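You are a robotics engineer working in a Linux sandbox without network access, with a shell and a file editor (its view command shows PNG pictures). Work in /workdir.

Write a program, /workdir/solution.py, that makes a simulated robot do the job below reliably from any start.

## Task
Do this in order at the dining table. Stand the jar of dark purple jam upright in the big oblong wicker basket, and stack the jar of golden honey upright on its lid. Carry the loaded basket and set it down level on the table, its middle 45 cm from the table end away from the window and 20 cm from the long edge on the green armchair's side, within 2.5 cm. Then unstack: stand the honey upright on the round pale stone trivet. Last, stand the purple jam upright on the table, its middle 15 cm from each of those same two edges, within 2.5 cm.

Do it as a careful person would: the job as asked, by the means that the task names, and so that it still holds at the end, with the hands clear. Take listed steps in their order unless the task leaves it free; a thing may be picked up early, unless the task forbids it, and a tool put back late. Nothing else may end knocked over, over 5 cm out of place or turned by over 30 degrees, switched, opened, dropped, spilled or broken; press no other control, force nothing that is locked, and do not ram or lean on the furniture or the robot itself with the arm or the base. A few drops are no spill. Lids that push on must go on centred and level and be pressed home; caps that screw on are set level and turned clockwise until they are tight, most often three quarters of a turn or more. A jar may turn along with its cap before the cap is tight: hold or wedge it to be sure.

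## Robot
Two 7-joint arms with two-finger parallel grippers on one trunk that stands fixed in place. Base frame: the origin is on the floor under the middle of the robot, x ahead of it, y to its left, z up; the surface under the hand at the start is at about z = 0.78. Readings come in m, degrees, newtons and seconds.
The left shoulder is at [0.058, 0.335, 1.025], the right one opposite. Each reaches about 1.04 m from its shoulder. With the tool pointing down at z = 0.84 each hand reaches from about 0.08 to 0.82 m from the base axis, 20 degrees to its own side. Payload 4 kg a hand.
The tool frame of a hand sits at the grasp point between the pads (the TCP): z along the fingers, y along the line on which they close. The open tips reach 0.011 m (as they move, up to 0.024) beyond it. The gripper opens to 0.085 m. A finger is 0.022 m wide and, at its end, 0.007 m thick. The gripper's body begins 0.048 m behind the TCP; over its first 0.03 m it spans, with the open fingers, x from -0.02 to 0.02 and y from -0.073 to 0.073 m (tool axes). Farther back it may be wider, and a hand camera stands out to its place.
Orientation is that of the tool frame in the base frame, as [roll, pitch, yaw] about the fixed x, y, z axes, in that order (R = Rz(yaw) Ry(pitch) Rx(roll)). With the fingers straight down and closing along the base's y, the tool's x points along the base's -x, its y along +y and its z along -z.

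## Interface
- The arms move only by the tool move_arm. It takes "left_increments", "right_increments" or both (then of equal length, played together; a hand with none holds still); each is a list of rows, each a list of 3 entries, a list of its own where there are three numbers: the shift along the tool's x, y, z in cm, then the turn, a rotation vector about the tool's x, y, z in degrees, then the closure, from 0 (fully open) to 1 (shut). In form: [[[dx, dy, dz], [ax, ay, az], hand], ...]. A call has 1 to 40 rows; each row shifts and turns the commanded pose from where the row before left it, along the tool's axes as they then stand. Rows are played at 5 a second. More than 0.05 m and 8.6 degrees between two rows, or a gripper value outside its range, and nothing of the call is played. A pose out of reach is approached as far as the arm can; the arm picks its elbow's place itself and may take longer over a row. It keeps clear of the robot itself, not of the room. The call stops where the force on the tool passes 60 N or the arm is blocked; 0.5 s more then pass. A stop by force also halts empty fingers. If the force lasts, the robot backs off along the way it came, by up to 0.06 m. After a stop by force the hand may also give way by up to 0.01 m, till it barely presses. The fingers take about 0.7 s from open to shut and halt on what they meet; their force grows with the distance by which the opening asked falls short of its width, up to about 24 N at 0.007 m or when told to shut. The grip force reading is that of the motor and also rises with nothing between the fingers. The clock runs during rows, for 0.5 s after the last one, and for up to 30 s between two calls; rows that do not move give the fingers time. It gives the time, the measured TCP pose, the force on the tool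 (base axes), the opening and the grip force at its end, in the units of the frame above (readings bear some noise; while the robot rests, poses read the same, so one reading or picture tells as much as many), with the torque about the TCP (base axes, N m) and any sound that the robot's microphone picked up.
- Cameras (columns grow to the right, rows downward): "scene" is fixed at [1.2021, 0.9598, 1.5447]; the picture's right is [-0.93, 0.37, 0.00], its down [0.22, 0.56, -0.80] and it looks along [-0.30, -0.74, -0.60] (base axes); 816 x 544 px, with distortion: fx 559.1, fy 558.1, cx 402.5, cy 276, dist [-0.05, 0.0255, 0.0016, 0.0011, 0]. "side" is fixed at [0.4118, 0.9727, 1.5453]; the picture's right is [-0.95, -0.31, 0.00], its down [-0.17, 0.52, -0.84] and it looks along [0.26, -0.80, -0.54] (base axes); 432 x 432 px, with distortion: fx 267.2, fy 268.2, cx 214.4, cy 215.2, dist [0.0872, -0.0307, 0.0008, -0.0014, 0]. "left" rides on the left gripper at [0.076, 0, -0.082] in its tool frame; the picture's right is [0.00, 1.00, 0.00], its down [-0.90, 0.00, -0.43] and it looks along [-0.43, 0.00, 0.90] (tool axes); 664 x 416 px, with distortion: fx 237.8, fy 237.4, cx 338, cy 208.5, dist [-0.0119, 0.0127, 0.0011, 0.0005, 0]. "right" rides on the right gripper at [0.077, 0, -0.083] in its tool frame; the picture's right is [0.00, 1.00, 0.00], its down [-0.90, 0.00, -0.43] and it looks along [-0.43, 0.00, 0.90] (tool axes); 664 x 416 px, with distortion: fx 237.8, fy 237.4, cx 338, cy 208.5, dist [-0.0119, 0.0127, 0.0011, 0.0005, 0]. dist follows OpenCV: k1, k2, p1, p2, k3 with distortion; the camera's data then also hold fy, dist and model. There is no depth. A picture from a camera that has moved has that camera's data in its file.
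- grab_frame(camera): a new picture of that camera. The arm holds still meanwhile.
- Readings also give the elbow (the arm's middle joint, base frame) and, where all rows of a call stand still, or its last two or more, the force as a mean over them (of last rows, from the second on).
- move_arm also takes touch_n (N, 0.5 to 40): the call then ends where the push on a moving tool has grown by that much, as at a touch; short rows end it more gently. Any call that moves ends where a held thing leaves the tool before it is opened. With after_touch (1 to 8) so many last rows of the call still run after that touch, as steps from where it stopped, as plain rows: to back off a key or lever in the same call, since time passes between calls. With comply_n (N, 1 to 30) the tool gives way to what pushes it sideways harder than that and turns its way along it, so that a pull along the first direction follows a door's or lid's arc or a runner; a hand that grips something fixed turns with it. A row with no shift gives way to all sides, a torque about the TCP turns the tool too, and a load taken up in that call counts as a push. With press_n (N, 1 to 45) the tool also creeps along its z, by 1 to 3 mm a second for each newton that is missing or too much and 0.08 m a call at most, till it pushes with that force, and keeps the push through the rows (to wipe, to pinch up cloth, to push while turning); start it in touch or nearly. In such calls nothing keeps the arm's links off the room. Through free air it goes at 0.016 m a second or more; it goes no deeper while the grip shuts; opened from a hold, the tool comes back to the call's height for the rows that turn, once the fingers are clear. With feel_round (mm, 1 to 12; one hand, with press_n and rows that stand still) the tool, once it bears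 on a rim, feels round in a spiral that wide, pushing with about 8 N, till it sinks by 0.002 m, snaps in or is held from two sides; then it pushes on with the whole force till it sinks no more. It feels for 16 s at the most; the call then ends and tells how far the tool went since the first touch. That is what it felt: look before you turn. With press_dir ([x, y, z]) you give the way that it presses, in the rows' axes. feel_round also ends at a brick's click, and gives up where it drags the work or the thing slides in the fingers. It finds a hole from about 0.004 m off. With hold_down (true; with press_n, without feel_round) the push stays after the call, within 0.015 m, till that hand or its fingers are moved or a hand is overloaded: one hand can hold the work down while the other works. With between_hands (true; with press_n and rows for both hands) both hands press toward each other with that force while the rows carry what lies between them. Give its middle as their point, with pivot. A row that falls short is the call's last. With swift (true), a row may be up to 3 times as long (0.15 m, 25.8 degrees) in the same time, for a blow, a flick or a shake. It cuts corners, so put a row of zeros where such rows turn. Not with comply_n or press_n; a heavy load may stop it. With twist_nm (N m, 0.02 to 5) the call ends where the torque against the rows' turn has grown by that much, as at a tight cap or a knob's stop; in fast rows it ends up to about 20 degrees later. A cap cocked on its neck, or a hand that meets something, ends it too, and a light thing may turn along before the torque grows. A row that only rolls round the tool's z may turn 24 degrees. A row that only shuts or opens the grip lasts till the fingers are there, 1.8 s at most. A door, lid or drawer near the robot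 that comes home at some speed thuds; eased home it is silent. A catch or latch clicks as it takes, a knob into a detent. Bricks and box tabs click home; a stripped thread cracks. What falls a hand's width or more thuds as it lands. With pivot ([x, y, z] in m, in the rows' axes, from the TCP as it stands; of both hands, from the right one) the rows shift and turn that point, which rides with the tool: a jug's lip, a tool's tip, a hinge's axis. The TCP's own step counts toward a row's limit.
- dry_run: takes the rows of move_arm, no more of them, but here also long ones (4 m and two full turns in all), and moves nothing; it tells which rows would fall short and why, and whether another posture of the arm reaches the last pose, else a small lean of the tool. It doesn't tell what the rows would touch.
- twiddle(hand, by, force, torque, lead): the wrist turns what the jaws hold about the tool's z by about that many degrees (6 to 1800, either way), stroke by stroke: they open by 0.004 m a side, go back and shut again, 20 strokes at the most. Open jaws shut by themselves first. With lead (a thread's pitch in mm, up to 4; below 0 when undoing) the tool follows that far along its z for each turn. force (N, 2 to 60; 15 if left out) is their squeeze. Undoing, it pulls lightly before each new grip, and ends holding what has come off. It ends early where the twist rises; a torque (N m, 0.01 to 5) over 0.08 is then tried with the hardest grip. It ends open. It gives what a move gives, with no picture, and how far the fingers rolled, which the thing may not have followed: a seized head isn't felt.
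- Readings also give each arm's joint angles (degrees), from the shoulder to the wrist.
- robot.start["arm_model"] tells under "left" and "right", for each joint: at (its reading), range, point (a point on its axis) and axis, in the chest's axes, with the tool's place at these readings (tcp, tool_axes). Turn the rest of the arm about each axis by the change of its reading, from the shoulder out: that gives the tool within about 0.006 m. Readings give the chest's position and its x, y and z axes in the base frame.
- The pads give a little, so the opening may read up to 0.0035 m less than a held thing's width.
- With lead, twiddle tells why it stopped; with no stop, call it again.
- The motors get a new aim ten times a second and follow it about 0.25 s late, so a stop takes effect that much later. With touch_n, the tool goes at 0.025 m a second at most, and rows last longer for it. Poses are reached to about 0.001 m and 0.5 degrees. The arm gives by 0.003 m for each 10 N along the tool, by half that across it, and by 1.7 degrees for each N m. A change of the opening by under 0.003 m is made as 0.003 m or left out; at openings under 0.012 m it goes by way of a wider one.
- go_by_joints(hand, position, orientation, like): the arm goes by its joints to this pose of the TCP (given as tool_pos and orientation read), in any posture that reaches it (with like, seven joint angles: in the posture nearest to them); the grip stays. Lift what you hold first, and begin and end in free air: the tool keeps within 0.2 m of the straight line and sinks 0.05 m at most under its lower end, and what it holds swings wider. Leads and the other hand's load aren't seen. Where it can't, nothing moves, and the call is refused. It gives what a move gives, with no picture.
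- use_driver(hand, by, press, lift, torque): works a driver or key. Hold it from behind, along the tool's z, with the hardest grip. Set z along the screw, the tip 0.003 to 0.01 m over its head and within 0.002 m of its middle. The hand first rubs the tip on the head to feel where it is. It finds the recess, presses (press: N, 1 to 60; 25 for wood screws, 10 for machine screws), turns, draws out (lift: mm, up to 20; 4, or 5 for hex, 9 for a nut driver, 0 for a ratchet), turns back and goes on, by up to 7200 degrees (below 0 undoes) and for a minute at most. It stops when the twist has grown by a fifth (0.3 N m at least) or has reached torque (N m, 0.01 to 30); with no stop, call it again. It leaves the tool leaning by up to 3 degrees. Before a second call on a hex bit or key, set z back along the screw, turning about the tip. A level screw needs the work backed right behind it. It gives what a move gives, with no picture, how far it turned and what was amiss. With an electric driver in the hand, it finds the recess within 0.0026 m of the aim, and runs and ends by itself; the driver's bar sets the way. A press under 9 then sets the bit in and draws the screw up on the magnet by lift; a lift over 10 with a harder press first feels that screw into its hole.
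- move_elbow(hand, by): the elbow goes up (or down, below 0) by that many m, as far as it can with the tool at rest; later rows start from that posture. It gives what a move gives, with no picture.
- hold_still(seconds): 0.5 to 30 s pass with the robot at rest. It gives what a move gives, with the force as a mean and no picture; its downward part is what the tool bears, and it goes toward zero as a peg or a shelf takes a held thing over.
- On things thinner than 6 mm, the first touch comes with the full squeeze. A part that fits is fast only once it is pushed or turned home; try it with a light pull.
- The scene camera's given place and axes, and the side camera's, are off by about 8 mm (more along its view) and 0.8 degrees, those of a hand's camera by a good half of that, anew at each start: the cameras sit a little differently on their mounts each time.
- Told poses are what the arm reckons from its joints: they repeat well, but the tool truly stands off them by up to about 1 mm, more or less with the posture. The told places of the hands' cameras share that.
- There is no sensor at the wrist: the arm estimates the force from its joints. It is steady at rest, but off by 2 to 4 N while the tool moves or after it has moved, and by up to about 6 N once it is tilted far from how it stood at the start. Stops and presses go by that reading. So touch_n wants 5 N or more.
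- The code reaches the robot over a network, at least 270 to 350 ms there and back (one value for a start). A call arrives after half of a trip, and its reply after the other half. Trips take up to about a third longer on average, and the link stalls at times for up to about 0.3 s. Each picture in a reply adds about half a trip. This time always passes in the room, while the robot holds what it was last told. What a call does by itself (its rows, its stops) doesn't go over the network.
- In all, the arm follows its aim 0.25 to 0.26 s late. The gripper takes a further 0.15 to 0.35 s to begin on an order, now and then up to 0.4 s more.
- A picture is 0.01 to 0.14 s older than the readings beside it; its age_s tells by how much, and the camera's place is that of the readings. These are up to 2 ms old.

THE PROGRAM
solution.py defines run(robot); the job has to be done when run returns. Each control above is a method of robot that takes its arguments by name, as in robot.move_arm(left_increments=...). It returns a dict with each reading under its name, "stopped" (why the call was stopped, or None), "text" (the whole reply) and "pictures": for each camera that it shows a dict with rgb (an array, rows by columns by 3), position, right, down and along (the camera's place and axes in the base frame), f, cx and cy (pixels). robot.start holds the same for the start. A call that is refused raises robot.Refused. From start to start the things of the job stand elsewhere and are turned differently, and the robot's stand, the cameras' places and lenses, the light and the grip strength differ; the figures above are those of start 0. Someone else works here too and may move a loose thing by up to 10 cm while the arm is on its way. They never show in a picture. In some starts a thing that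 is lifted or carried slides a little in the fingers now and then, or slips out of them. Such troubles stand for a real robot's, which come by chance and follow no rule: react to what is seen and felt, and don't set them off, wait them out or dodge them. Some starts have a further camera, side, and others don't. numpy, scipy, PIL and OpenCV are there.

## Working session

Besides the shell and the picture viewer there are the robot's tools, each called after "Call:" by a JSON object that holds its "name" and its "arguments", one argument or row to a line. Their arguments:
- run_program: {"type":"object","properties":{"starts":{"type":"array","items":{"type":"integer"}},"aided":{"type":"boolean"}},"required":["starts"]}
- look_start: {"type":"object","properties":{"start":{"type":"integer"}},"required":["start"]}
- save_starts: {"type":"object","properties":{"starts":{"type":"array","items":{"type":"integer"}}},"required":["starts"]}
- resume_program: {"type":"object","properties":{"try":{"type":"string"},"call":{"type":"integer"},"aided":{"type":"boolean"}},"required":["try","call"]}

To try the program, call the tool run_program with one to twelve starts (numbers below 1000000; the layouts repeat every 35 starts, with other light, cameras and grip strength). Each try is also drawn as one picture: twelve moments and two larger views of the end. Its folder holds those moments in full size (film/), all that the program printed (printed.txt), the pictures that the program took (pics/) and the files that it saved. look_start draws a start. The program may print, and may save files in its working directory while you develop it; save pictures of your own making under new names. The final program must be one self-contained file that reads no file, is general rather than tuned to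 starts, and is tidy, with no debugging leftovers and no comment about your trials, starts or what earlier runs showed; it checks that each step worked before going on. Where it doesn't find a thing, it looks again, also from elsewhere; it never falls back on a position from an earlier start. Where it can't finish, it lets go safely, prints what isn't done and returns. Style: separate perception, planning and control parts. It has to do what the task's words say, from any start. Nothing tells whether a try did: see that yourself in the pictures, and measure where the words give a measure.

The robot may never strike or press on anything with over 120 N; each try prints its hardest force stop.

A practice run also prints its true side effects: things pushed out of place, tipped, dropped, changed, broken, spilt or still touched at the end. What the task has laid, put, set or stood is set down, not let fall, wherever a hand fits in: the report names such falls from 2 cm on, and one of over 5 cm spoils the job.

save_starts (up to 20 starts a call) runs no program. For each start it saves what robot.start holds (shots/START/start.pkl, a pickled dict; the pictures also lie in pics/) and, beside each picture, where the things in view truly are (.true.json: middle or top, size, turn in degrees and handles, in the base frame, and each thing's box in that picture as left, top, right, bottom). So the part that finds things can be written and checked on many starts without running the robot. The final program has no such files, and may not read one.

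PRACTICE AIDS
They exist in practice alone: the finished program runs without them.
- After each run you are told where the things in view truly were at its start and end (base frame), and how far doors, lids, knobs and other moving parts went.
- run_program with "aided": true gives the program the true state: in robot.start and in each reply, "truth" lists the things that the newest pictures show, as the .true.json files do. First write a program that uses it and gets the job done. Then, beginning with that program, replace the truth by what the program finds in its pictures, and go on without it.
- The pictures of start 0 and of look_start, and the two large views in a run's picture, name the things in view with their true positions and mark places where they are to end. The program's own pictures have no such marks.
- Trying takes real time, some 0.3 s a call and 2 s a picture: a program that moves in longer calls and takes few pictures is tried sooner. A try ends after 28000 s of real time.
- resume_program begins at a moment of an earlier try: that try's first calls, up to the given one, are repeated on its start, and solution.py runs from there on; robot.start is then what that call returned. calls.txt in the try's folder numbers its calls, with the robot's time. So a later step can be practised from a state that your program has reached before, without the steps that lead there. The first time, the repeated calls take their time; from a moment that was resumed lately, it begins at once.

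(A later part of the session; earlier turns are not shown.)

```bash
cd /workdir/src; cat c_plan.py
```

```text
# ----------------------------------------------------------------------------
# Planning
# ----------------------------------------------------------------------------

TRAVEL_Z = 1.08          # an empty hand swings over everything at this height
STAND_OFF = 0.085        # a hand takes its last look from this far behind a grip
JAR_GRIP = JAR_HEIGHT - 0.024            # height of the grip over a jar's foot
JAR_TRAVEL_Z = RIM_Z + 0.025 + JAR_GRIP  # a held jar passes over the basket's rim
RIM_GRIP_Z = RIM_Z - 0.02
RIM_GRIP_HALF = BASKET_RIM - 0.008       # the wall's middle at the height of the grip
RIM_GRIP_GAP = 0.05
WALL_FLARE = 6.0
CARRY_LIFT = 0.04
PARKS = {"left": make_pose([0.40, 0.58, 1.18], -60.0, 35.0),
         "right": make_pose([0.40, -0.58, 1.18], 60.0, 35.0)}


def penalty(margin, comfortable):
    """0 for a comfortable margin, rising to 1 as it is used up, then infinite."""
    return np.where(margin < 0, np.inf, np.clip(1 - margin / comfortable, 0, 1) ** 2)


def hand_spheres(gap):
    """Spheres (x, y, z, radius in the tool frame) that cover a hand; fingers first."""
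    fingers = [(0, side * (gap / 2 + 0.005), z, 0.011)
               for side in (-1, 1) for z in (0.004, -0.014, -0.032)]
    links = [sphere for side in (-1, 1) for sphere in (
        (0, side * (gap / 2 + 0.011), -0.06, 0.02), (0, side * 0.03, -0.085, 0.026),
        (0.06, side * 0.025, -0.16, 0.028))]
    body = [(0, 0, -0.068, 0.02), (0, 0, -0.11, 0.04), (-0.04, 0, -0.115, 0.027),
            (0.082, 0, -0.095, 0.026), (0, 0, -0.16, 0.042), (0, 0, -0.21, 0.045),
            (0, 0, -0.26, 0.048), (0, 0, -0.31, 0.05)]
    return np.array(fingers + links + body)


FINGER_SPHERES = 6


def placed_spheres(poses, spheres):
    """Centres of tool-frame spheres in the base frame, one set for each pose."""
    return poses[..., None, :3] + spheres[:, :3] @ np.swapaxes(tool_axes(poses), -1, -2)


def outside_cylinder(points, foot, radius, height):
    aside = length(points[..., :2] - foot[:2]) - radius
    above = points[..., 2] - foot[2] - height
    return np.hypot(np.maximum(aside, 0), np.maximum(above, 0)) + np.minimum(np.maximum(aside, above), 0)


def outside_basket_wall(points, basket):
    share = np.clip((points[..., 2:] - TABLE_Z) / BASKET_HEIGHT, 0, 1)
    half = BASKET_FOOT + share * (BASKET_RIM - BASKET_FOOT) - BASKET_WALL / 2
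    aside = outside_oblong(basket.to_local(points[..., :2]), half)
    above = np.maximum(points[..., 2] - RIM_Z + BASKET_WALL / 2, 0)
    return np.hypot(aside, above) - BASKET_WALL / 2


def hand_clearance(poses, world, gap, on_rim=False):
    """Least distance from the hand to the things; a hand on the rim may touch it."""
    spheres = hand_spheres(gap)
    points = placed_spheres(poses, spheres)
    wall = outside_basket_wall(points, world.basket)
    if on_rim:
        wall[..., :FINGER_SPHERES] = np.inf
        wall += 0.01
    distances = [wall, points[..., 2] - TABLE_Z + 0.01]
    distances += [outside_cylinder(points, foot, JAR_RADIUS, JAR_HEIGHT) for foot in world.jars.values()]
    return (np.min(distances, axis=0) - spheres[:, 3]).min(axis=-1)


class ArmModel:
    """An arm as shoulder, raised elbow and wrist: enough to judge reach and room."""

    def __init__(self, start, hand):
        model = start["arm_model"][hand]
        to_base = lambda point: np.array(start["chest position"]) + np.array(point)
        self.shoulder, elbow, wrist = (to_base(model["point"][joint]) for joint in (1, 3, 5))
        self.upper_arm = length(elbow - self.shoulder)
        self.forearm = length(wrist - elbow)
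        self.wrist_to_tool = length(to_base(model["tcp"]) - wrist)
        self.elbow_side = UP + [0, 0.2 * np.sign(self.shoulder[1]), 0]
        self.turn_sense = np.sign(model["axis"][0][2])

    def bearing_to(self, point):
        return bearing(np.asarray(point)[..., :2] - self.shoulder[:2])

    def unwound(self, azimuth, point):
        """The azimuth as the wrist's last joint can take it at this point."""
        return self.bearing_to(point) + wrapped(azimuth - self.bearing_to(point))

    def elbow_and_wrist(self, poses):
        wrist = backed(poses, self.wrist_to_tool)[..., :3]
        span = length(wrist - self.shoulder)[..., None]
        along = (wrist - self.shoulder) / span
        out = self.elbow_side - (along @ self.elbow_side)[..., None] * along
        run = (self.upper_arm ** 2 - self.forearm ** 2 + span ** 2) / (2 * span)
        rise = np.sqrt(np.maximum(self.upper_arm ** 2 - run ** 2, 0))
        return self.shoulder + run * along + rise * out / length(out)[..., None], wrist

    def posture(self, pose):
        """Rough joint angles for the pose with the elbow up and no joint wound round."""
        elbow, wrist = self.elbow_and_wrist(pose)
        toward = self.bearing_to(wrist)
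        slope = lambda link: np.degrees(np.arctan2(link[:2] @ heading(toward), link[2])) % 360
        upper_arm = wrapped(slope(elbow - self.shoulder))
        forearm, hand = slope(wrist - elbow), slope(pose[:3] - wrist)
        return [float(angle) for angle in (self.turn_sense * toward, upper_arm, 0, forearm - upper_arm, 0,
                                           hand - forearm, self.turn_sense * (pose[3] - toward))]

    def strain(self, poses):
        """How near the poses come to the arm's limits; infinite beyond them."""
        elbow, wrist = self.elbow_and_wrist(poses)
        span = length(wrist - self.shoulder)
        forearm = (wrist - elbow) / length(wrist - elbow)[..., None]
        bend = np.degrees(np.arccos(np.clip(np.sum(forearm * tool_axes(poses)[..., 2], axis=-1), -1, 1)))
        twist = np.abs(poses[..., 3] - self.bearing_to(wrist))
        return (penalty(self.upper_arm + self.forearm - 0.01 - span, 0.045) + penalty(span - 0.265, 0.07)
                + penalty(length(wrist[..., :2] - self.shoulder[:2]) - 0.12, 0.12)
                + penalty(111 - bend, 15) + 0.3 * penalty(bend, 30) + penalty(155 - twist, 50))

    def spheres(self, poses, gap):
        """Centres and radii of spheres that cover the hand and the forearm."""
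        hand = hand_spheres(gap)
        elbow, wrist = self.elbow_and_wrist(poses)
        shares = np.linspace(0.15, 1, 6)[:, None]
        forearm = wrist[..., None, :] + shares * (elbow - wrist)[..., None, :]
        return (np.concatenate([placed_spheres(poses, hand), forearm], axis=-2),
                np.concatenate([hand[:, 3], np.full(len(shares), 0.055)]))


@dataclass
class JarPlan:
    """How one hand moves a jar: its grip poses at the pick and at the seat."""
    cost: float
    hand: str
    pick: np.ndarray
    place: np.ndarray


@dataclass
class RimGrip:
    """A hand's hold on the basket's wall, in the basket's own frame."""
    xy: np.ndarray
    azimuth: float
    lean: float
    roll: float

    def pose(self, basket, lift=0.0):
        return make_pose(at_height(basket.to_base(self.xy), RIM_GRIP_Z + lift),
                         basket.yaw + self.azimuth, self.lean, self.roll)


@dataclass
class CarryPlan:
    """Where the basket goes, and each hand's hold on it."""
    cost: float
    goal: Placement
    grips: dict


def between(start, goal, share):
    """The basket's place(s) part of the way from start to goal."""
    share = np.asarray(share)
    return Placement(start.xy + share[..., None] * (goal.xy - start.xy),
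                     start.yaw + share * (goal.yaw - start.yaw))


def peek_pose(place):
    """A pose from which the camera sees a jar's seat past the jar in the hand."""
    back = 0.03 + 0.0026 * np.maximum(place[..., 4:5], 0)
    return raised(shifted(place, at_height(-back * heading(place[..., 3]), 0.04)), JAR_TRAVEL_Z)


class Planner:
    """Chooses hands, grips and the basket's final turn by reach and clearance."""

    LEANS = np.arange(0.0, 61.0, 5.0)
    AZIMUTHS = np.arange(-140.0, 141.0, 10.0)

    def __init__(self, start):
        self.arms = {hand: ArmModel(start, hand) for hand in HANDS}

    def jar_grips(self, hand, world, foot, leans, placing):
        """For each lean, the best grip on a jar that stands at foot, and its cost."""
        arm = self.arms[hand]
        grips = make_pose(foot + JAR_GRIP * UP, arm.bearing_to(foot) + self.AZIMUTHS, leans[:, None])
        near = backed(grips, STAND_OFF)
        over = raised(shifted(grips, 0.02 * UP), JAR_TRAVEL_Z)
        passed = [grips, near, raised(near, TRAVEL_Z), over] + [peek_pose(grips)] * placing
        touchy = [grips, backed(grips, STAND_OFF / 3), backed(grips, STAND_OFF * 2 / 3), near,
                  (grips + over) / 2]
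        clearance = hand_clearance(np.array(touchy), world, OPEN_GAP).min(axis=0)
        cost = (arm.strain(np.array(passed)).max(axis=0) + 2 * penalty(clearance - 0.002, 0.025)
                + 0.3 * (self.AZIMUTHS / 90) ** 2)
        best = cost.argmin(axis=1)
        return grips[np.arange(len(leans)), best], cost.min(axis=1)

    def plan_jar(self, world, jar, seat):
        """The easiest way to move the jar upright to the seat (a point), or None."""
        others, plans = world.without(jar), []
        for hand in HANDS:
            picks, pick_cost = self.jar_grips(hand, others, world.jars[jar], self.LEANS, False)
            places, place_cost = self.jar_grips(hand, others, seat, self.LEANS, True)
            cost = pick_cost + place_cost + 0.2 * ((self.LEANS - 20) / 25) ** 2
            best = cost.argmin()
            plans.append(JarPlan(cost[best], hand, picks[best], places[best]))
        plan = min(plans, key=lambda plan: plan.cost)
        return plan if np.isfinite(plan.cost) else None

    def plan_place(self, world, jar, seat, hand, lean):
        """The grip pose that stands a jar held with this lean on the seat, or None."""
        places, cost = self.jar_grips(hand, world.without(jar), seat, np.array([lean]), True)
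        return places[0] if np.isfinite(cost[0]) else None

    def rim_holds(self, hand, world, goal, xy, outward):
        """The best few ways for a hand to hold the wall at xy all the way to goal."""
        arm, start = self.arms[hand], world.basket
        sides, leans = (grid.ravel() for grid in np.meshgrid([-1.0, 1.0], np.arange(-30.0, 41.0, 10.0)))
        halfway = between(start, goal, 0.5)
        azimuths = arm.unwound(halfway.yaw + outward + 90 * sides, halfway.to_base(xy)) - halfway.yaw
        holds = RimGrip(xy, azimuths[:, None], leans[:, None], WALL_FLARE * sides[:, None])
        way = holds.pose(between(start, goal, np.linspace(0, 1, 5)), CARRY_LIFT)
        ends = shifted(way[:, [0, -1]], -CARRY_LIFT * UP)
        poses = np.concatenate([way, ends, raised(backed(ends, STAND_OFF), TRAVEL_Z)], axis=1)
        clearance = hand_clearance(np.array([ends[:, 0], backed(ends[:, 0], STAND_OFF / 2)]),
                                   world, RIM_GRIP_GAP, on_rim=True).min(axis=0)
        cost = arm.strain(poses).max(axis=1) + penalty(clearance - 0.004, 0.016) + 0.1 * ((leans - 10) / 30) ** 2
        return [(cost[k], RimGrip(xy, azimuths[k], leans[k], WALL_FLARE * sides[k]), poses[k])
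                for k in np.argsort(cost)[:4] if np.isfinite(cost[k])]

    def arms_apart(self, left_poses, right_poses, gap):
        left, left_radii = self.arms["left"].spheres(left_poses, gap)
        right, right_radii = self.arms["right"].spheres(right_poses, gap)
        return (length(left[..., :, None, :] - right[..., None, :, :]) - left_radii[:, None] - right_radii).min()

    def plan_carry_to(self, world, goal):
        """The best two-handed hold, at opposite points of the rim, or None."""
        stations = [(np.array([along, RIM_GRIP_HALF[1]]), 90.0) for along in np.linspace(-0.12, 0.12, 9)]
        stations += [(np.array([RIM_GRIP_HALF[0], across]), 0.0) for across in np.linspace(-0.06, 0.06, 3)]
        stations += [(-xy, outward + 180) for xy, outward in stations]
        best = CarryPlan(np.inf, goal, {})
        for xy, outward in stations:
            if turned(xy, (world.basket.yaw + goal.yaw) / 2)[1] < 0.03:
                continue
            rights = self.rim_holds("right", world, goal, -xy, outward + 180)
            for left_cost, left, left_poses in self.rim_holds("left", world, goal, xy, outward):
                for right_cost, right, right_poses in rights:
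                    cost = left_cost + right_cost
                    if cost < best.cost:
                        cost += 2 * penalty(self.arms_apart(left_poses, right_poses, RIM_GRIP_GAP) - 0.03, 0.06)
                    if cost < best.cost:
                        best = CarryPlan(float(cost), goal, {"left": left, "right": right})
        return best if best.grips else None

    def basket_goals(self, world):
        """Places within the job's tolerance that leave the trivet free, with their costs."""
        spot, goals = world.spot(BASKET_SPOT), []
        for turn in np.arange(-90.0, 91.0, 7.5):
            yaw = world.basket.yaw + turn
            trivet = Placement(spot, yaw).to_local(world.trivet)
            away = -np.sign(trivet) * np.maximum(np.abs(trivet) - BASKET_FOOT + BASKET_CORNER, 1e-6)
            for shift in (0.0, 0.005, 0.01, 0.014):
                goal = Placement(spot + shift * turned(away / length(away), yaw), yaw)
                room = outside_oblong(goal.to_local(world.trivet), BASKET_FOOT) - TRIVET_RADIUS
                cost = 2 * penalty(room - 0.005, 0.015) + 0.5 * (shift / 0.014) ** 2 + 0.6 * abs(turn) / 90
                goals.append((float(cost), goal))
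        return sorted((entry for entry in goals if np.isfinite(entry[0])), key=lambda entry: entry[0])

    def plan_carry(self, world):
        """The easiest carry after which the honey can be stood on the trivet, or None."""
        best = None
        for cost, goal in self.basket_goals(world):
            if best and cost >= best.cost:
                break
            after = world.with_basket_at(goal)
            unstack = self.plan_jar(after, "honey", after.seat("trivet"))
            if unstack is None or (best and cost + unstack.cost >= best.cost):
                continue
            carry = self.plan_carry_to(world, goal)
            if carry and (best is None or cost + unstack.cost + carry.cost < best.cost):
                best = replace(carry, cost=cost + unstack.cost + carry.cost)
        return best
```

```bash
cd /workdir/src; cat d_control.py; echo ------; cat x_spy.py; echo -----; cat x_truth.py
```

```text
# ----------------------------------------------------------------------------
# Control: arm motion
# ----------------------------------------------------------------------------

ROW_TIME, ROW_TURN, MAX_ROWS = 0.2, 8.0, 40
FREE_SPEED, LOADED_SPEED, CAREFUL_SPEED = 0.22, 0.15, 0.06


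def eased(count):
    """Shares of a way that starts and ends gently."""
    share = np.arange(1, count + 1) / count
    return share * share * (3 - 2 * share)


class Arms:
    """Moves the hands to poses given in the base frame."""

    def __init__(self, robot, models):
        self.robot, self.models, self.reading = robot, models, robot.start
        self.closure = dict.fromkeys(HANDS, 0.0)
        self.aim = {hand: self.measured(hand) for hand in HANDS}

    def measured(self, hand):
        point = np.array(self.reading[f"{hand}_tool_pos"])
        axes = Rotation.from_euler("xyz", self.reading[f"{hand}_orientation"], degrees=True).as_matrix()
        azimuth, roll, pitch = Rotation.from_matrix(axes * [1, -1, -1]).as_euler("ZXY", degrees=True)
        return make_pose(point, self.models[hand].unwound(azimuth, point), -pitch, roll)

    def pose(self, hand):
        """The measured place with the commanded orientation, along which rows are taken."""
        return np.concatenate([self.reading[f"{hand}_tool_pos"], self.aim[hand][3:]])

    def gap(self, hand):
        return self.reading[f"{hand}_finger_gap"]

    def rows(self, hand, path):
        poses = np.vstack([self.pose(hand), path])
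        axes = Rotation.from_matrix(tool_axes(poses))
        shifts = 100 * axes[:-1].inv().apply(np.diff(poses[:, :3], axis=0))
        turns = (axes[:-1].inv() * axes[1:]).as_rotvec(degrees=True)
        return [[shift.tolist(), turn.tolist(), self.closure[hand]] for shift, turn in zip(shifts, turns)]

    def play(self, paths, **options):
        """Play one pose a row for each hand; returns why the call stopped, or None."""
        increments = {f"{hand}_increments": self.rows(hand, path) for hand, path in paths.items()}
        self.reading = self.robot.move_arm(**increments, **options)
        stopped = self.reading["stopped"]
        for hand, path in paths.items():
            kept_its_turn = not stopped or ("touch_n" in options and "measured one" not in stopped)
            self.aim[hand] = np.array(path[-1]) if kept_its_turn else self.measured(hand)
        return stopped

    def follow(self, paths):
        """Play the paths through free air, and check that the hands got there."""
        stopped = self.play(paths)
        if stopped:
            raise Setback(stopped)
        for hand, path in paths.items():
            error = self.measured(hand) - path[-1]
            if length(error[:3]) > 0.008 or length(wrapped(error[3:])) > 4:
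                self.aim[hand] = self.measured(hand)
                raise Setback(f"the {hand} hand fell short of its pose")

    def move(self, goals, speed=FREE_SPEED):
        """Move the hands together, each on a straight line."""
        ways = {hand: goal - self.pose(hand) for hand, goal in goals.items()}
        steps = max(max(length(way[:3]) / (speed * ROW_TIME), np.abs(way[3:]).sum() / ROW_TURN)
                    for way in ways.values())
        if steps * speed * ROW_TIME < 0.001:
            return
        count = max(2, int(np.ceil(1.5 * steps)))
        if count > MAX_ROWS:
            self.move({hand: goals[hand] - way / 2 for hand, way in ways.items()}, speed)
            self.move(goals, speed)
        else:
            self.follow({hand: self.pose(hand) + eased(count)[:, None] * way for hand, way in ways.items()})

    def swing(self, hand, goal):
        """Bring an empty hand up and across to over the goal, with the elbow up."""
        self.move({hand: raised(self.pose(hand), TRAVEL_Z)})
        goal = raised(goal, TRAVEL_Z)
        orientation = Rotation.from_matrix(tool_axes(goal)).as_euler("xyz", degrees=True)
        try:
            self.reading = self.robot.go_by_joints(hand=hand, position=goal[:3].tolist(), orientation=orientation.tolist(),
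                                                   like=self.models[hand].posture(goal))
        except self.robot.Refused as e:
            print('REFUSED', e)
            self.move({hand: goal})
            return
        print('like', np.round(self.models[hand].posture(goal)), self.reading[f'{hand}_elbow'], self.models[hand].elbow_and_wrist(goal)[0])
        self.aim[hand] = goal
        if self.reading["stopped"]:
            self.aim[hand] = self.measured(hand)
            raise Setback(self.reading["stopped"])

    def travel(self, goals):
        for hand, goal in goals.items():
            self.swing(hand, goal)
        self.move(goals)

    def reaches(self, paths):
        """Whether the hands, from their present postures, can pass through these poses."""
        reply = self.robot.dry_run(**{f"{hand}_increments": self.rows(hand, path) for hand, path in paths.items()})
        print('DRY', reply['text'][:400])
        return "fall short" not in reply["text"]

    def feel(self, shifts, force, step=0.002):
        """Shift the hands slowly till something resists; True if it did."""
        count = int(np.clip(np.ceil(max(map(length, shifts.values())) / step), 1, MAX_ROWS))
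        shares = np.arange(1, count + 1)[:, None] / count
        paths = {hand: shifted(np.tile(self.pose(hand), (count, 1)), shares * shift)
                 for hand, shift in shifts.items()}
        return self.play(paths, touch_n=force) is not None

    def set_gap(self, hands, gap):
        for hand in hands:
            self.closure[hand] = float(1 - gap / OPEN_GAP)
        self.play({hand: [self.pose(hand)] * 2 for hand in hands})

    def back_off(self, hands):
        self.move({hand: backed(self.pose(hand), STAND_OFF) for hand in hands}, LOADED_SPEED)


# ----------------------------------------------------------------------------
# Control: the steps of the job
# ----------------------------------------------------------------------------

SURVEYS = (
    ({"left": ([0.30, 0.36, 1.25], -90, 25), "right": ([0.45, -0.30, 1.30], 90, 25)},
     {"left": ([0.46, 0.24, 1.25], 0, 25), "right": ([0.33, -0.15, 1.30], 0, 15)},
     {"left": ([0.66, 0.18, 1.22], -10, 35), "right": ([0.55, -0.22, 1.25], 20, 35)}),
)
CAMERA_ON_TOOL = np.array([0.076, 0.0, -0.082])


def viewing_pose(camera_point, azimuth, lean):
    """The tool pose that puts its camera at this point."""
    pose = make_pose(camera_point, azimuth, lean)
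    return shifted(pose, -tool_axes(pose) @ CAMERA_ON_TOOL)


class Job:
    def __init__(self, robot):
        self.planner = Planner(robot.start)
        self.arms = Arms(robot, self.planner.arms)
        self.eyes = Eyes(robot)
        self.world = World()

    def survey(self):
        views = self.eyes.start_views()
        for stations in SURVEYS[0]:
            self.arms.travel({hand: viewing_pose(*station) for hand, station in stations.items()})
            views += [self.eyes.look(hand, 'survey') for hand in stations]
        self.world = self.eyes.survey(views)

    def clear_way_for(self, hand):
        for other in HANDS:
            if other != hand and length(self.arms.pose(other)[:3] - PARKS[other][:3]) > 0.02:
                self.arms.travel({other: PARKS[other]})

    def pick_jar(self, jar, support):
        arms, world = self.arms, self.world
        for _ in range(3):
            plan = self.planner.plan_jar(world, jar, world.seat(support))
            if plan is None:
                raise Setback(f"no hand can take the {jar} to the {support}")
            hand = plan.hand
            self.clear_way_for(hand)
            arms.travel({hand: backed(plan.pick, STAND_OFF)})
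            arms.reaches({hand: [plan.pick, raised(plan.pick, JAR_TRAVEL_Z), peek_pose(plan.place), raised(plan.place, JAR_TRAVEL_Z), plan.place, backed(plan.place, STAND_OFF)]})
            seen = self.eyes.jar([self.eyes.look(hand, 'near')], jar, world.jars[jar])
            shift, world.jars[jar] = seen - world.jars[jar], seen
            if length(shift) < 0.012:
                break
        else:
            raise Setback(f"the {jar} keeps moving")
        grip = shifted(plan.pick, shift)
        arms.move({hand: backed(grip, 0.055)}, LOADED_SPEED)
        if arms.feel({hand: grip[:3] - arms.pose(hand)[:3]}, 12, step=0.005):
            raise Setback(f"the hand met something on its way to the {jar}")
        self.eyes.look(hand, 'grip')
        arms.set_gap([hand], 0.0)
        if not 0.058 < arms.gap(hand) < 0.074:
            raise Setback(f"the fingers did not close on the {jar}")
        return plan

    def move_jar(self, jar, support):
        arms, world = self.arms, self.world
        plan = self.pick_jar(jar, support)
        hand, place = plan.hand, plan.place
        arms.move({hand: raised(shifted(arms.pose(hand), 0.02 * UP), JAR_TRAVEL_Z)}, LOADED_SPEED)
        arms.move({hand: peek_pose(place)}, LOADED_SPEED)
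        view = self.eyes.look(hand, 'peek')
        self.eyes.look(HANDS[hand == 'left'], 'watch')
        self.eyes.refresh(world, support, [view])
        foot = self.eyes.held_jar(view, jar, arms.pose(hand))
        hang = foot - arms.pose(hand)[:3]
        place = np.concatenate([world.seat(support) - hang, place[3:]])
        arms.move({hand: raised(shifted(place, 0.02 * UP), JAR_TRAVEL_Z)}, LOADED_SPEED)
        arms.move({hand: shifted(place, 0.012 * UP)}, 0.1)
        self.eyes.look(hand, 'hover')
        touched = arms.feel({hand: -0.024 * UP}, 6)
        print('set down', touched, arms.pose(hand)[:3] - place[:3])
        arms.set_gap([hand], OPEN_GAP)
        arms.back_off([hand])
        world.jars[jar] = self.eyes.jar([self.eyes.look(hand, 'after')], jar, world.seat(support))
        print('placed', jar, world.jars[jar] - world.seat(support))

    def carry_basket(self):
        arms, world = self.arms, self.world
        for _ in range(3):
            plan = self.planner.plan_carry(world)
            if plan is None:
                raise Setback("no way to carry the basket")
            print(plan)
            arms.travel({hand: backed(grip.pose(world.basket), STAND_OFF) for hand, grip in plan.grips.items()})
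            arms.reaches({hand: [grip.pose(world.basket), *grip.pose(between(world.basket, plan.goal, np.linspace(0, 1, 7)), CARRY_LIFT), grip.pose(plan.goal)] for hand, grip in plan.grips.items()})
            before = world.basket
            self.eyes.refresh(world, "basket", [self.eyes.look(hand, 'rim') for hand in HANDS])
            if length(world.basket.xy - before.xy) < 0.012:
                break
        arms.set_gap(HANDS, RIM_GRIP_GAP)
        grips = {hand: grip.pose(world.basket) for hand, grip in plan.grips.items()}
        arms.move({hand: backed(grip, 0.055) for hand, grip in grips.items()}, LOADED_SPEED)
        if arms.feel({hand: grip[:3] - arms.pose(hand)[:3] for hand, grip in grips.items()}, 12, step=0.005):
            raise Setback("a hand met something on its way to the basket's rim")
        arms.set_gap(HANDS, 0.0)
        start = world.basket
        holds = {hand: replace(grip, xy=start.to_local(arms.pose(hand)[:2]), azimuth=arms.pose(hand)[3] - start.yaw)
                 for hand, grip in plan.grips.items()}
        arms.move({hand: hold.pose(start, CARRY_LIFT) for hand, hold in holds.items()}, 0.04)
        [self.eyes.look(hand, 'lifted') for hand in HANDS]
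        arms.follow({hand: hold.pose(between(start, plan.goal, eased(MAX_ROWS)), CARRY_LIFT) for hand, hold in holds.items()})
        [self.eyes.look(hand, 'carried') for hand in HANDS]
        arms.move({hand: hold.pose(plan.goal, 0.01) for hand, hold in holds.items()}, 0.04)
        arms.feel(dict.fromkeys(HANDS, -0.02 * UP), 6)
        arms.set_gap(HANDS, RIM_GRIP_GAP)
        arms.back_off(HANDS)
        arms.set_gap(HANDS, OPEN_GAP)
        self.world = world.with_basket_at(plan.goal)
        self.eyes.refresh(self.world, "basket", [self.eyes.look(hand, 'rim after') for hand in HANDS])
        print('basket off', self.world.basket.xy - plan.goal.xy, self.world.basket.yaw - plan.goal.yaw)
        arms.travel(PARKS)

    def run(self):
        self.survey()
        self.move_jar("jam", "basket")
        self.move_jar("honey", "jam")
        self.carry_basket()
        self.move_jar("honey", "trivet")
        self.move_jar("jam", "table")
        self.arms.travel(PARKS)


def run(robot):
    Job(robot).run()
------


import json, time
np.set_printoptions(precision=4, suppress=True, linewidth=200)
class Spy:
    def __init__(s, robot):
        s.r=robot; s.start=robot.start; s.last=robot.start; s.Refused=robot.Refused; s.seen={}; s.note(robot.start); s.n=0
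    def note(s,r):
        for t in r.get('truth',[]):
            if 'centre' in t and t['name'].startswith(('jar of','wicker b','round t')):
                v=(t['centre'],t['yaw'],t['tilt'])
                if s.seen.get(t['name'])!=v: print('      T',t['name'],*v)
                s.seen[t['name']]=v
    def __getattr__(s,name):
        f=getattr(s.r,name)
        def g(**kw):
            r=f(**kw); s.n+=1
            if 'time_s' in r:
                s.last=r
                for h in HANDS:
                    if h+'_increments' in kw or name!='move_arm':
                        print(f"  #{s.n} {r['time_s']} {h[0]} n{len(kw.get(h+'_increments',[]))}",r[h+'_tool_pos'],r[h+'_orientation'],'F',r[h+'_contact_force'],'M',r[h+'_moment'],'g',r[h+'_finger_gap'],r[h+'_grasp_force'],'J',[round(a) for a in r[h+'_joint angles']],(r['stopped'] or '')[:110],[(k,v) for k,v in r.items() if 'sound' in k or 'heard' in k or 'short' in k] or '')
            s.note(r)
            return r
        return g
_run=run
def run(robot):
    t=time.time()
    try: _run(Spy(robot))
    finally: print('real time',round(time.time()-t),'cpu',round(time.process_time()))
-----
import json
NAMES={'jam':'jar of plum jam','honey':'jar of honey'}
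class Eyes:
    def __init__(s,robot):
        s.robot=robot; s.T={}; s.take(robot.start); s.n=0
    def take(s,r):
        for t in r.get('truth',[]):
            if t['name']=='dining table': s.corner=np.array(t['top'][:2])+[-0.67,0.18]
            elif 'centre' in t and 'yaw' in t: s.T[t['name']]=t
    def start_views(s): return []
    def look(s,hand,tag):
        r=s.robot.grab_frame(camera=hand); s.take(r)
        rec={'hand':hand,'tag':tag,'corner':list(s.corner),'truth':{k:[*v['centre'],v['yaw'],v['tilt']] for k,v in s.T.items() if k.startswith(('jar of','wicker b','round t'))},'reading':{k:v for k,v in s.robot.last.items() if k.endswith(('_pos','tion','gap'))}}
        open('log.jsonl','a').write(json.dumps(rec)+'\n')
    def foot(s,jar): return np.array(s.T[NAMES[jar]]['centre'])-JAR_HEIGHT/2*UP
    def basket(s,yaw=0):
        t=s.T['wicker basket']; return Placement(np.array(t['centre'][:2]),yaw+wrapped(t['yaw']-yaw,180))
    def survey(s,views):
        return World(Placement(s.corner,0.),s.basket(),np.array(s.T['round trivet']['centre'][:2]),{j:s.foot(j) for j in NAMES})
    def jar(s,views,jar,guess): return s.foot(jar)
    def held_jar(s,view,jar,pose): return s.foot(jar)
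    def refresh(s,world,support,views):
        if support=='basket':
            world.basket=s.basket(world.basket.yaw)
            for j in NAMES: world.jars[j]=s.foot(j)
        if support=='jam': world.jars['jam']=s.foot('jam')
        if support=='trivet': world.trivet=np.array(s.T['round trivet']['centre'][:2])
```

```bash
cd /workdir; cat dev/data.py; echo ----; cat dev/p9.py; echo ----; cat dev/p11.py; echo ----; cat dev/p16.py; echo ----; cat dev/p8.py; echo ---; cat dev/p17.py; echo ---; cat dev/t3.py; echo ---; cat dev/util.py; cat dev/grid.py; ls runs | head -80
```

```text
import glob,json,os,re,sys,numpy as np,cv2,types
sys.path.insert(0,'/workdir/dev')
from util import load_pic
np.set_printoptions(precision=4,suppress=True,linewidth=200)
def build(parts=('a_head','b_see')):
    m=types.ModuleType('sol'); sys.modules['sol']=m
    exec(compile(''.join(open(f'/workdir/src/{p}.py').read() for p in parts),'sol','exec'),m.__dict__)
    return m
RUNS=sorted(glob.glob('/workdir/runs/00[56]_*'))
def load_run(d):
    """list of dicts: pic, hand, tag, truth, corner, gap, file"""
    log=[json.loads(l) for l in open(d+'/log.jsonl')]
    files=[f for f in sorted(glob.glob(d+'/pics/*.png')) if not os.path.basename(f).startswith('000')]
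    out=[]
    for h in('left','right'):
        out.append(dict(file=f'{d}/pics/000_{h}.png',hand=h,tag='start',truth=log[5]['truth'],corner=log[0]['corner'],gap=0.085,reading=None))
    for f,l in zip(files,log):
        assert l['hand'] in os.path.basename(f),(f,l['hand'])
        out.append(dict(file=f,hand=l['hand'],tag=l['tag'],truth=l['truth'],corner=l['corner'],gap=l['reading'][l['hand']+'_finger_gap'],reading=l['reading']))
    return out
import pickle
JAM,HON,BAS,TRI='jar of plum jam','jar of honey','wicker basket','round trivet'
def cams(S,d,r,n=8):
    f='/workdir/tmp/cam_'+os.path.basename(d)+'.pkl'
    C={h:S.Camera() for h in S.HANDS}
    if os.path.exists(f):
        for h,(m,w) in pickle.load(open(f,'rb')).items(): C[h].mount,C[h].white=m,w
    else:
        V=[view(S,e,C) for e in r[:n]]; S.calibrate_mounts(V,list(C.values()))
        for c in C.values(): S.calibrate_white(V,c)
        pickle.dump({h:(c.mount,c.white) for h,c in C.items()},open(f,'wb'))
    return C
def view(S,e,C): return S.View(load_pic(e['file']),C[e['hand']],e['gap'])
----
from data import *
import time
S=build()
for d in RUNS:
    r=load_run(d); C=cams(S,d,r); V=[view(S,e,C) for e in r[:8]]; T=r[7]['truth']
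    t=time.time(); line=d[-8:]
    c=np.array(r[0]['corner']); area=(c+[0.03,-0.8],c+[0.95,0])
    for sh,z,names in((S.LID,0.872,(JAM,HON)),(S.TRIVET,0.796,(TRI,)),(S.BASKET,0.907,(BAS,))):
        for s in sh.search(V,area,z,len(names)+1):
            e=min([s.top[:2]-T[n][:2] for n in names],key=np.linalg.norm)*1000
            line+=(' [%4.1f %4.1f'%tuple(e) if np.linalg.norm(e)<50 else ' [ -- ')+('' if sh.round else ' y%.1f'%S.wrapped(s.yaw,180))+' c%.2f s%.1f]'%(s.contrast,s.seen)
        line+=' |'
    print(line,round(time.time()-t,1))
----
from data import *
import collections
S=build(); E=collections.defaultdict(list)
rng=np.random.default_rng(0)
for d in RUNS:
    r=load_run(d); C=cams(S,d,r)
    for i,e in enumerate(r):
        if e['tag'] not in('near','after','grip','peek','hover'): continue
        v=view(S,e,C); tcp=np.array(e['reading'][e['hand']+'_tool_pos'])
        for j in (JAM,HON):
            t=np.array(e['truth'][j][:3])+[0,0,0.045]; dist=np.linalg.norm(t-tcp)
            if dist>0.16 or (j==JAM and abs(e['truth'][HON][2]-e['truth'][JAM][2]-0.094)<0.03 and np.linalg.norm(np.array(e['truth'][HON][:2])-t[:2])<0.03): continue
            if dist>0.12 and e['tag']!='peek': continue
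            g=t[:2]+rng.normal(0,0.02,2)
            s=S.LID.search([v],(g-0.12,g+0.12),t[2]); s=min(s,key=lambda s:np.linalg.norm(s.top-t))
            f=S.LID.fit([v],s.top,0,True)
            E[e['tag']+('_held' if dist<0.04 else '')].append([*(s.top-t)[:2]*1000,s.contrast,s.seen,*(f.top-t)*1000,f.contrast,i,RUNS.index(d)])
for k,a in E.items():
    a=np.array(a); print(k,len(a)); print('  mean',a.mean(0)[:-2].round(2),'\n  sd  ',a.std(0)[:-2].round(2))
    for x in a[(np.abs(a[:,:2]).max(1)>2.5)|(a[:,2]<0.45)]: print('     ',x.round(2))
----
from data import *
import collections
S=build(); E=collections.defaultdict(list)
rng=np.random.default_rng(0)
for d in RUNS:
    r=load_run(d); C=cams(S,d,r)
    def test(tag,es,name,sh,z,i):
        V=[view(S,e,C) for e in es]; t=np.array(es[-1]['truth'][name])
        for v,e in zip(V,es):
            if e['tag'] in('peek','hover'):
                tcp=np.array(e['reading'][e['hand']+'_tool_pos']); j=min((JAM,HON),key=lambda j:np.linalg.norm(np.array(e['truth'][j][:3])-tcp)); c=np.array(e['truth'][j][:3])
                v.hide(v.rays(np.concatenate([S.at_height(c[:2]+0.036*S.heading(np.arange(0,360,15)),c[2]+dz) for dz in(-0.047,0.047)])))
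        g=t[:2]+rng.normal(0,0.02,2)
        s=sh.search(V,(g-0.12,g+0.12),z)[0]
        E[tag].append([*(s.top[:2]-t[:2])*1000,0 if sh.round else S.wrapped(s.yaw-t[3],180),s.contrast,s.seen,i,RUNS.index(d)])
    n=0
    for i,e in enumerate(r):
        if e['tag'] in('rim','rim after') and r[i-1]['tag']==e['tag']: test(e['tag'],r[i-1:i+1],BAS,S.BASKET,0.907,i)
        if e['tag']=='peek':
            n+=1
            if n<=2: test('peek basket',[e],BAS,S.BASKET,0.907,i)
            if n==3: test('peek trivet',[e],TRI,S.TRIVET,0.796,i)
        if e['tag']=='hover' and n==3: test('hover trivet',[e],TRI,S.TRIVET,0.796,i)
        if e['tag']=='after' and n==3: test('after trivet',[e],TRI,S.TRIVET,0.796,i)
for k,a in E.items():
    a=np.array(a); print(k,len(a)); print('  med',np.median(a,0)[:-2].round(2),'\n  sd  ',a.std(0)[:-2].round(2))
    for x in a[(np.abs(a[:,:2]).max(1)>4)|(a[:,3]<0.4)]: print('     ',x.round(2))
----
exec(open('p7.py').read().split('allp=[]')[0])
for d in RUNS:
    if d.endswith('006_start23'): continue
    r=load_run(d); M=mounts(d); V=[view(S,e,M) for e in r[:8]]; T=r[7]['truth']
    jars=[np.array(T[j][:2]) for j in (JAM,HON)]; bas=S.Placement(np.array(T[BAS][:2]),0.)
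    line=d[-8:]
    for k,c in enumerate(jars):
        B=[];per=[]
        for i,v in enumerate(V):
            to=v.position[:2]-c; slope=np.linalg.norm(to)/(v.position[2]-0.83); b=S.bearing(to)
            if slope<0.45: continue
            A,Z=np.meshgrid(np.linspace(-40,40,15),np.linspace(0.815,0.85,12))
            P=S.at_height(c+0.035*S.heading(b+A),Z).reshape(-1,3)
            ok=~blocked(v,P,jars,bas,k)
            if ok.sum()>40:
                x=np.log(col(v,P)[ok]+4); B.append(x); per.append('%.1f:%.2f'%(slope,np.median(x@[1,0,-1])))
        B=np.concatenate(B)
        line+=' | %5.2f %5.2f %5.2f '%(np.median(B@[1,0,-1]),np.median(B@[0,1,-1]),np.percentile(B@[0,1,-1],75))+'%-50s'%' '.join(per)
    print(line)
---
from data import *
from scipy.optimize import minimize
S=build()
D=[]
for d in RUNS:
    r=load_run(d); C=cams(S,d,r); n=0; extra=[]
    for e in r:
        n+=e['tag']=='peek'
        if n==3 and e['tag'] in('peek','after'):
            v=view(S,e,C); c=np.array(e['truth'][HON][:3])
            v.hide(v.rays(np.concatenate([S.at_height(c[:2]+0.036*S.heading(np.arange(0,360,15)),c[2]+dz) for dz in(-0.047,0.047)]))); extra.append(v)
    D.append(([view(S,e,C) for e in r[:8]],extra,np.array(r[7]['truth'][TRI][:2])))
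def setc(f):
    for V,X,t in D:
        for v in V+X:
            red,yel=np.moveaxis(v.hue-v.camera.white,-1,0); br=cv2.GaussianBlur(v.rgb[...,0],(0,0),1.0)
            v.__dict__['colours']={'stone':f(red,yel,br)}
R=S.ramp
for name,f in (('a',lambda r,y,b:R(np.hypot(r,y-0.04),0.16,0.08)*R(b,70,110)),('b',lambda r,y,b:R(np.hypot(r,y-0.04),0.16,0.08)*R(b,30,55)),
               ('c',lambda r,y,b:R(np.hypot(r-0.02,y-0.07),0.2,0.1)*R(b,30,55)),('d',lambda r,y,b:R(np.hypot(r-0.02,y-0.07),0.2,0.1)*R(b,30,55)*R(y-r,-0.06,0.0))):
    setc(f)
    mk=lambda x:S.Shape('stone',(x[0],x[0]),x[0],max(x[2],1e-4),0.005)
    tot=lambda x:-np.mean([mk(x).match(V,np.r_[t,x[1]],0,0.005)[0] for V,X,t in D[::2]])
    x0=np.array([0.089,0.797,0.008]); o=minimize(tot,x0,method='Nelder-Mead',options={'initial_simplex':np.vstack([x0,x0+np.diag([.002,.003,.004])]),'xatol':1e-4,'fatol':1e-4}); x=o.x
    sh=mk(x); e1=[];e2=[];fl=[]
    for V,X,t in D:
        s=sh.search(V,((0.2,-0.45),(1.1,0.35)),x[1],3); s.sort(key=lambda s:np.linalg.norm(s.top[:2]-t))
        e1.append([np.linalg.norm(s[0].top[:2]-t)*1000,s[0].contrast]); fl.append(max(q.contrast for q in s[1:]))
        for v in X:
            s=sh.fit([v],np.r_[t,x[1]]); e2.append([np.linalg.norm(s.top[:2]-t)*1000,s.contrast])
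    e1,e2=np.array(e1),np.array(e2)
    print(name,x,'survey err mean %.1f max %.1f cmin %.2f false %.2f | near mean %.1f max %.1f cmin %.2f'%(e1[:,0].mean(),e1[:,0].max(),e1[:,1].min(),max(fl),e2[:,0].mean(),e2[:,0].max(),e2[:,1].min()),flush=True)
---
from util import *
import time
exec(open('../src/a_head.py').read()+open('../src/c_plan.py').read())
np.set_printoptions(precision=3,suppress=True)
def f(p): return 'None' if p is None else f'{p.hand[0]} {p.cost:.2f} lean{p.pick[4]:.0f} az{p.pick[3]:.0f}>{p.place[3]:.0f}'
for n in range(25):
    s=load_start(n); t=truth(n); P=Planner(s)
    w=World(Placement(t['corner'],0.),Placement(t['wicker basket'][:2],0.),t['round trivet'][:2],{'jam':at_height(t['jar of plum jam'][:2],.78),'honey':at_height(t['jar of honey'][:2],.78)})
    t0=time.time()
    a=P.plan_jar(w,'jam',w.seat('basket')); w.jars['jam']=w.seat('basket')
    b=P.plan_jar(w,'honey',w.seat('jam')); w.jars['honey']=w.seat('jam')
    c=P.plan_carry(w)
    if c is None: print(n,f(a),'|',f(b),'| NO CARRY',len(P.basket_goals(w))); continue
    w=w.with_basket_at(c.goal)
    d=P.plan_jar(w,'honey',w.seat('trivet')); w.jars['honey']=w.seat('trivet')
    e=P.plan_jar(w,'jam',w.seat('table'))
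    room=outside_oblong(c.goal.to_local(w.trivet), BASKET_FOOT) - TRIVET_RADIUS
    print(n,f(a),'|',f(b),'| carry %.2f yaw %.0f sh %.3f room %.3f'%(c.cost,c.goal.yaw,length(c.goal.xy-w.spot(BASKET_SPOT)),room),c.grips['left'].xy,[(int(g.azimuth),int(g.lean)) for g in c.grips.values()],'|',f(d),'|',f(e),'%.1fs'%(time.time()-t0))
---
import pickle,json,glob,os,cv2,numpy as np
def load_start(n):
    return pickle.load(open(f'/workdir/shots/{n}/start.pkl','rb'))
def truth(n):
    th={}
    for f in glob.glob(f'/workdir/shots/{n}/pics/*.true.json'):
        for t in json.load(open(f))['things']:
            if t['name']=='dining table': th['corner']=np.array(t['top'][:2])+[-0.67,0.18]
            elif 'centre' in t: th[t['name']]=np.array(t['centre'])
    return th
def load_pic(path):
    d=json.load(open(path[:-4]+'.json'))
    d={k:(np.array(v) if isinstance(v,list) else v) for k,v in d.items()}
    d['rgb']=cv2.imread(path)[:,:,::-1].copy()
    return d
def proj(p,P):
    q=(np.asarray(P)-p['position'])@np.array([p['right'],p['down'],p['along']]).T
    x,y=q[...,0]/q[...,2],q[...,1]/q[...,2]
    k1,k2,p1,p2,k3=p.get('dist',[0]*5)
    r=x*x+y*y; s=1+k1*r+k2*r*r+k3*r**3
    return np.stack([p['f']*(x*s+2*p1*x*y+p2*(r+2*x*x))+p['cx'],p.get('fy',p['f'])*(y*s+p1*(r+2*y*y)+2*p2*x*y)+p['cy']],-1)
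def ortho(p,z,x0,x1,y0,y1,res):
    X,Y=np.meshgrid(np.arange(x1,x0,-res),np.arange(y1,y0,-res),indexing='ij')
    uv=proj(p,np.stack([X,Y,np.full_like(X,z)],-1)).astype(np.float32)
    return cv2.remap(p['rgb'],uv[...,0],uv[...,1],cv2.INTER_CUBIC)
import sys,cv2,numpy as np
out=sys.argv[1]; cols=int(sys.argv[2]); W=int(sys.argv[3])
ims=[]
for f in sys.argv[4:]:
    im=cv2.imread(f)
    im=cv2.resize(im,(W,int(W*im.shape[0]/im.shape[1])),interpolation=cv2.INTER_AREA if W<im.shape[1] else cv2.INTER_CUBIC)
    cv2.putText(im,'/'.join(f.split('/')[-3::2]),(5,15),0,0.45,(0,255,0),1)
    ims.append(im)
H=max(i.shape[0] for i in ims)
ims=[cv2.copyMakeBorder(i,0,H-i.shape[0],0,0,0) for i in ims]
while len(ims)%cols: ims.append(np.zeros_like(ims[0]))
cv2.imwrite(out,np.vstack([np.hstack(ims[i:i+cols]) for i in range(0,len(ims),cols)]))
003_start0
004_start0
005_start1
005_start21
005_start23
006_start10
006_start14
006_start2
006_start20
006_start23
006_start3
006_start4
006_start5
006_start6
006_start7
006_start8
006_start9
007_start14
008_start2
```

```bash
cd /workdir; ls runs/006_start6 runs/006_start6/pics | head -90; cat runs/006_start6/calls.txt | head -20; grep -n "T jar\|left the tool\|placed\|set down" runs/006_start6/printed.txt | head -60
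```

```text
runs/006_start6:
calls.txt
film
film.png
log.jsonl
pics
printed.txt
solution.py

runs/006_start6/pics:
000_left.json
000_left.png
000_right.json
000_right.png
000_scene.json
000_scene.png
000_side.json
000_side.png
004_left.json
004_left.png
005_right.json
005_right.png
010_left.json
010_left.png
011_right.json
011_right.png
015_left.json
015_left.png
016_right.json
016_right.png
022_left.json
022_left.png
031_right.json
031_right.png
035_right.json
035_right.png
041_right.json
041_right.png
042_left.json
042_left.png
046_right.json
046_right.png
051_right.json
051_right.png
059_left.json
059_left.png
063_left.json
063_left.png
068_left.json
068_left.png
069_right.json
069_right.png
072_left.json
072_left.png
077_left.json
077_left.png
085_left.json
085_left.png
086_right.json
086_right.png
093_left.json
093_left.png
094_right.json
094_right.png
097_left.json
097_left.png
098_right.json
098_right.png
105_left.json
105_left.png
106_right.json
106_right.png
116_left.json
116_left.png
119_left.json
119_left.png
1 3.3 s go_by_joints
2 7.2 s go_by_joints
3 7.5 s grab_frame
4 8.0 s grab_frame
5 16.7 s go_by_joints
6 25.2 s go_by_joints
7 25.6 s grab_frame
8 26.1 s grab_frame
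9 28.4 s go_by_joints
10 32.8 s go_by_joints
11 33.1 s grab_frame
12 33.7 s grab_frame
13 39.4 s go_by_joints
14 42.0 s go_by_joints
15 43.8 s move_arm
16 44.2 s dry_run
17 44.5 s grab_frame
18 46.6 s move_arm
19 52.8 s go_by_joints
20 60.1 s go_by_joints
1:      T jar of plum jam [0.371, 0.212, 0.827] 162.0 0
2:      T jar of honey [0.659, 0.204, 0.827] 21.0 0
30:      T jar of plum jam [0.326, 0.209, 0.827] 161.0 0
31:      T jar of plum jam [0.302, 0.208, 0.827] 160.0 0
33:      T jar of plum jam [0.278, 0.206, 0.827] 159.0 0
46:      T jar of plum jam [0.278, 0.207, 0.827] 159.0 0
48:      T jar of plum jam [0.278, 0.206, 0.982] 159.0 0
50:      T jar of plum jam [0.3, -0.229, 0.977] 118.0 0
51:      T jar of plum jam [0.3, -0.23, 0.977] 118.0 0
53:      T jar of plum jam [0.328, -0.217, 0.977] 118.0 0
55:      T jar of plum jam [0.328, -0.217, 0.846] 118.0 0
57:      T jar of plum jam [0.328, -0.217, 0.835] 118.0 0
58:set down True [-0.0001 -0.0003  0.0006]
61:placed jam [ 0.  0. -0.]
74:      T jar of honey [0.659, 0.205, 0.827] 22.0 0
76:      T jar of honey [0.66, 0.204, 0.981] 22.0 0
78:      T jar of honey [0.292, -0.143, 0.979] -26.0 1
80:      T jar of honey [0.329, -0.217, 0.979] -26.0 1
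82:      T jar of honey [0.328, -0.216, 0.942] -26.0 1
83:      T jar of honey [0.328, -0.217, 0.942] -26.0 1
85:      T jar of honey [0.328, -0.217, 0.93] -26.0 1
86:set down True [-0.0001 -0.0003  0.0005]
88:      T jar of honey [0.328, -0.217, 0.929] -25.0 0
90:placed honey [0. 0. 0.]
113:      T jar of plum jam [0.328, -0.216, 0.873] 118.0 0
114:      T jar of honey [0.328, -0.217, 0.967] -25.0 0
118:      T jar of plum jam [0.631, 0.111, 0.874] 51.0 1
119:      T jar of honey [0.63, 0.111, 0.968] -92.0 1
123:      T jar of plum jam [0.63, 0.11, 0.843] 51.0 1
124:      T jar of honey [0.629, 0.11, 0.937] -92.0 1
128:      T jar of plum jam [0.63, 0.11, 0.835] 51.0 0
129:      T jar of honey [0.63, 0.11, 0.929] -92.0 0
155:  #96 229.4 l n3 [0.6301, 0.1091, 1.005] [180.0, -49.9, -1.5] F [-0.3, 0.0, 0.9] M [-0.19, 0.19, 0.03] g 0.0 12.9 J [60, 25, 38, 110, 57, 8, -84] stopped in row 3 (left hand): the held thing left the tool; the commanded pose is now the measured one 
156:      T jar of honey [0.631, 0.109, 0.929] -92.0 0
180:<run_path>.Setback: stopped in row 3 (left hand): the held thing left the tool; the commanded pose is now the measured one
```

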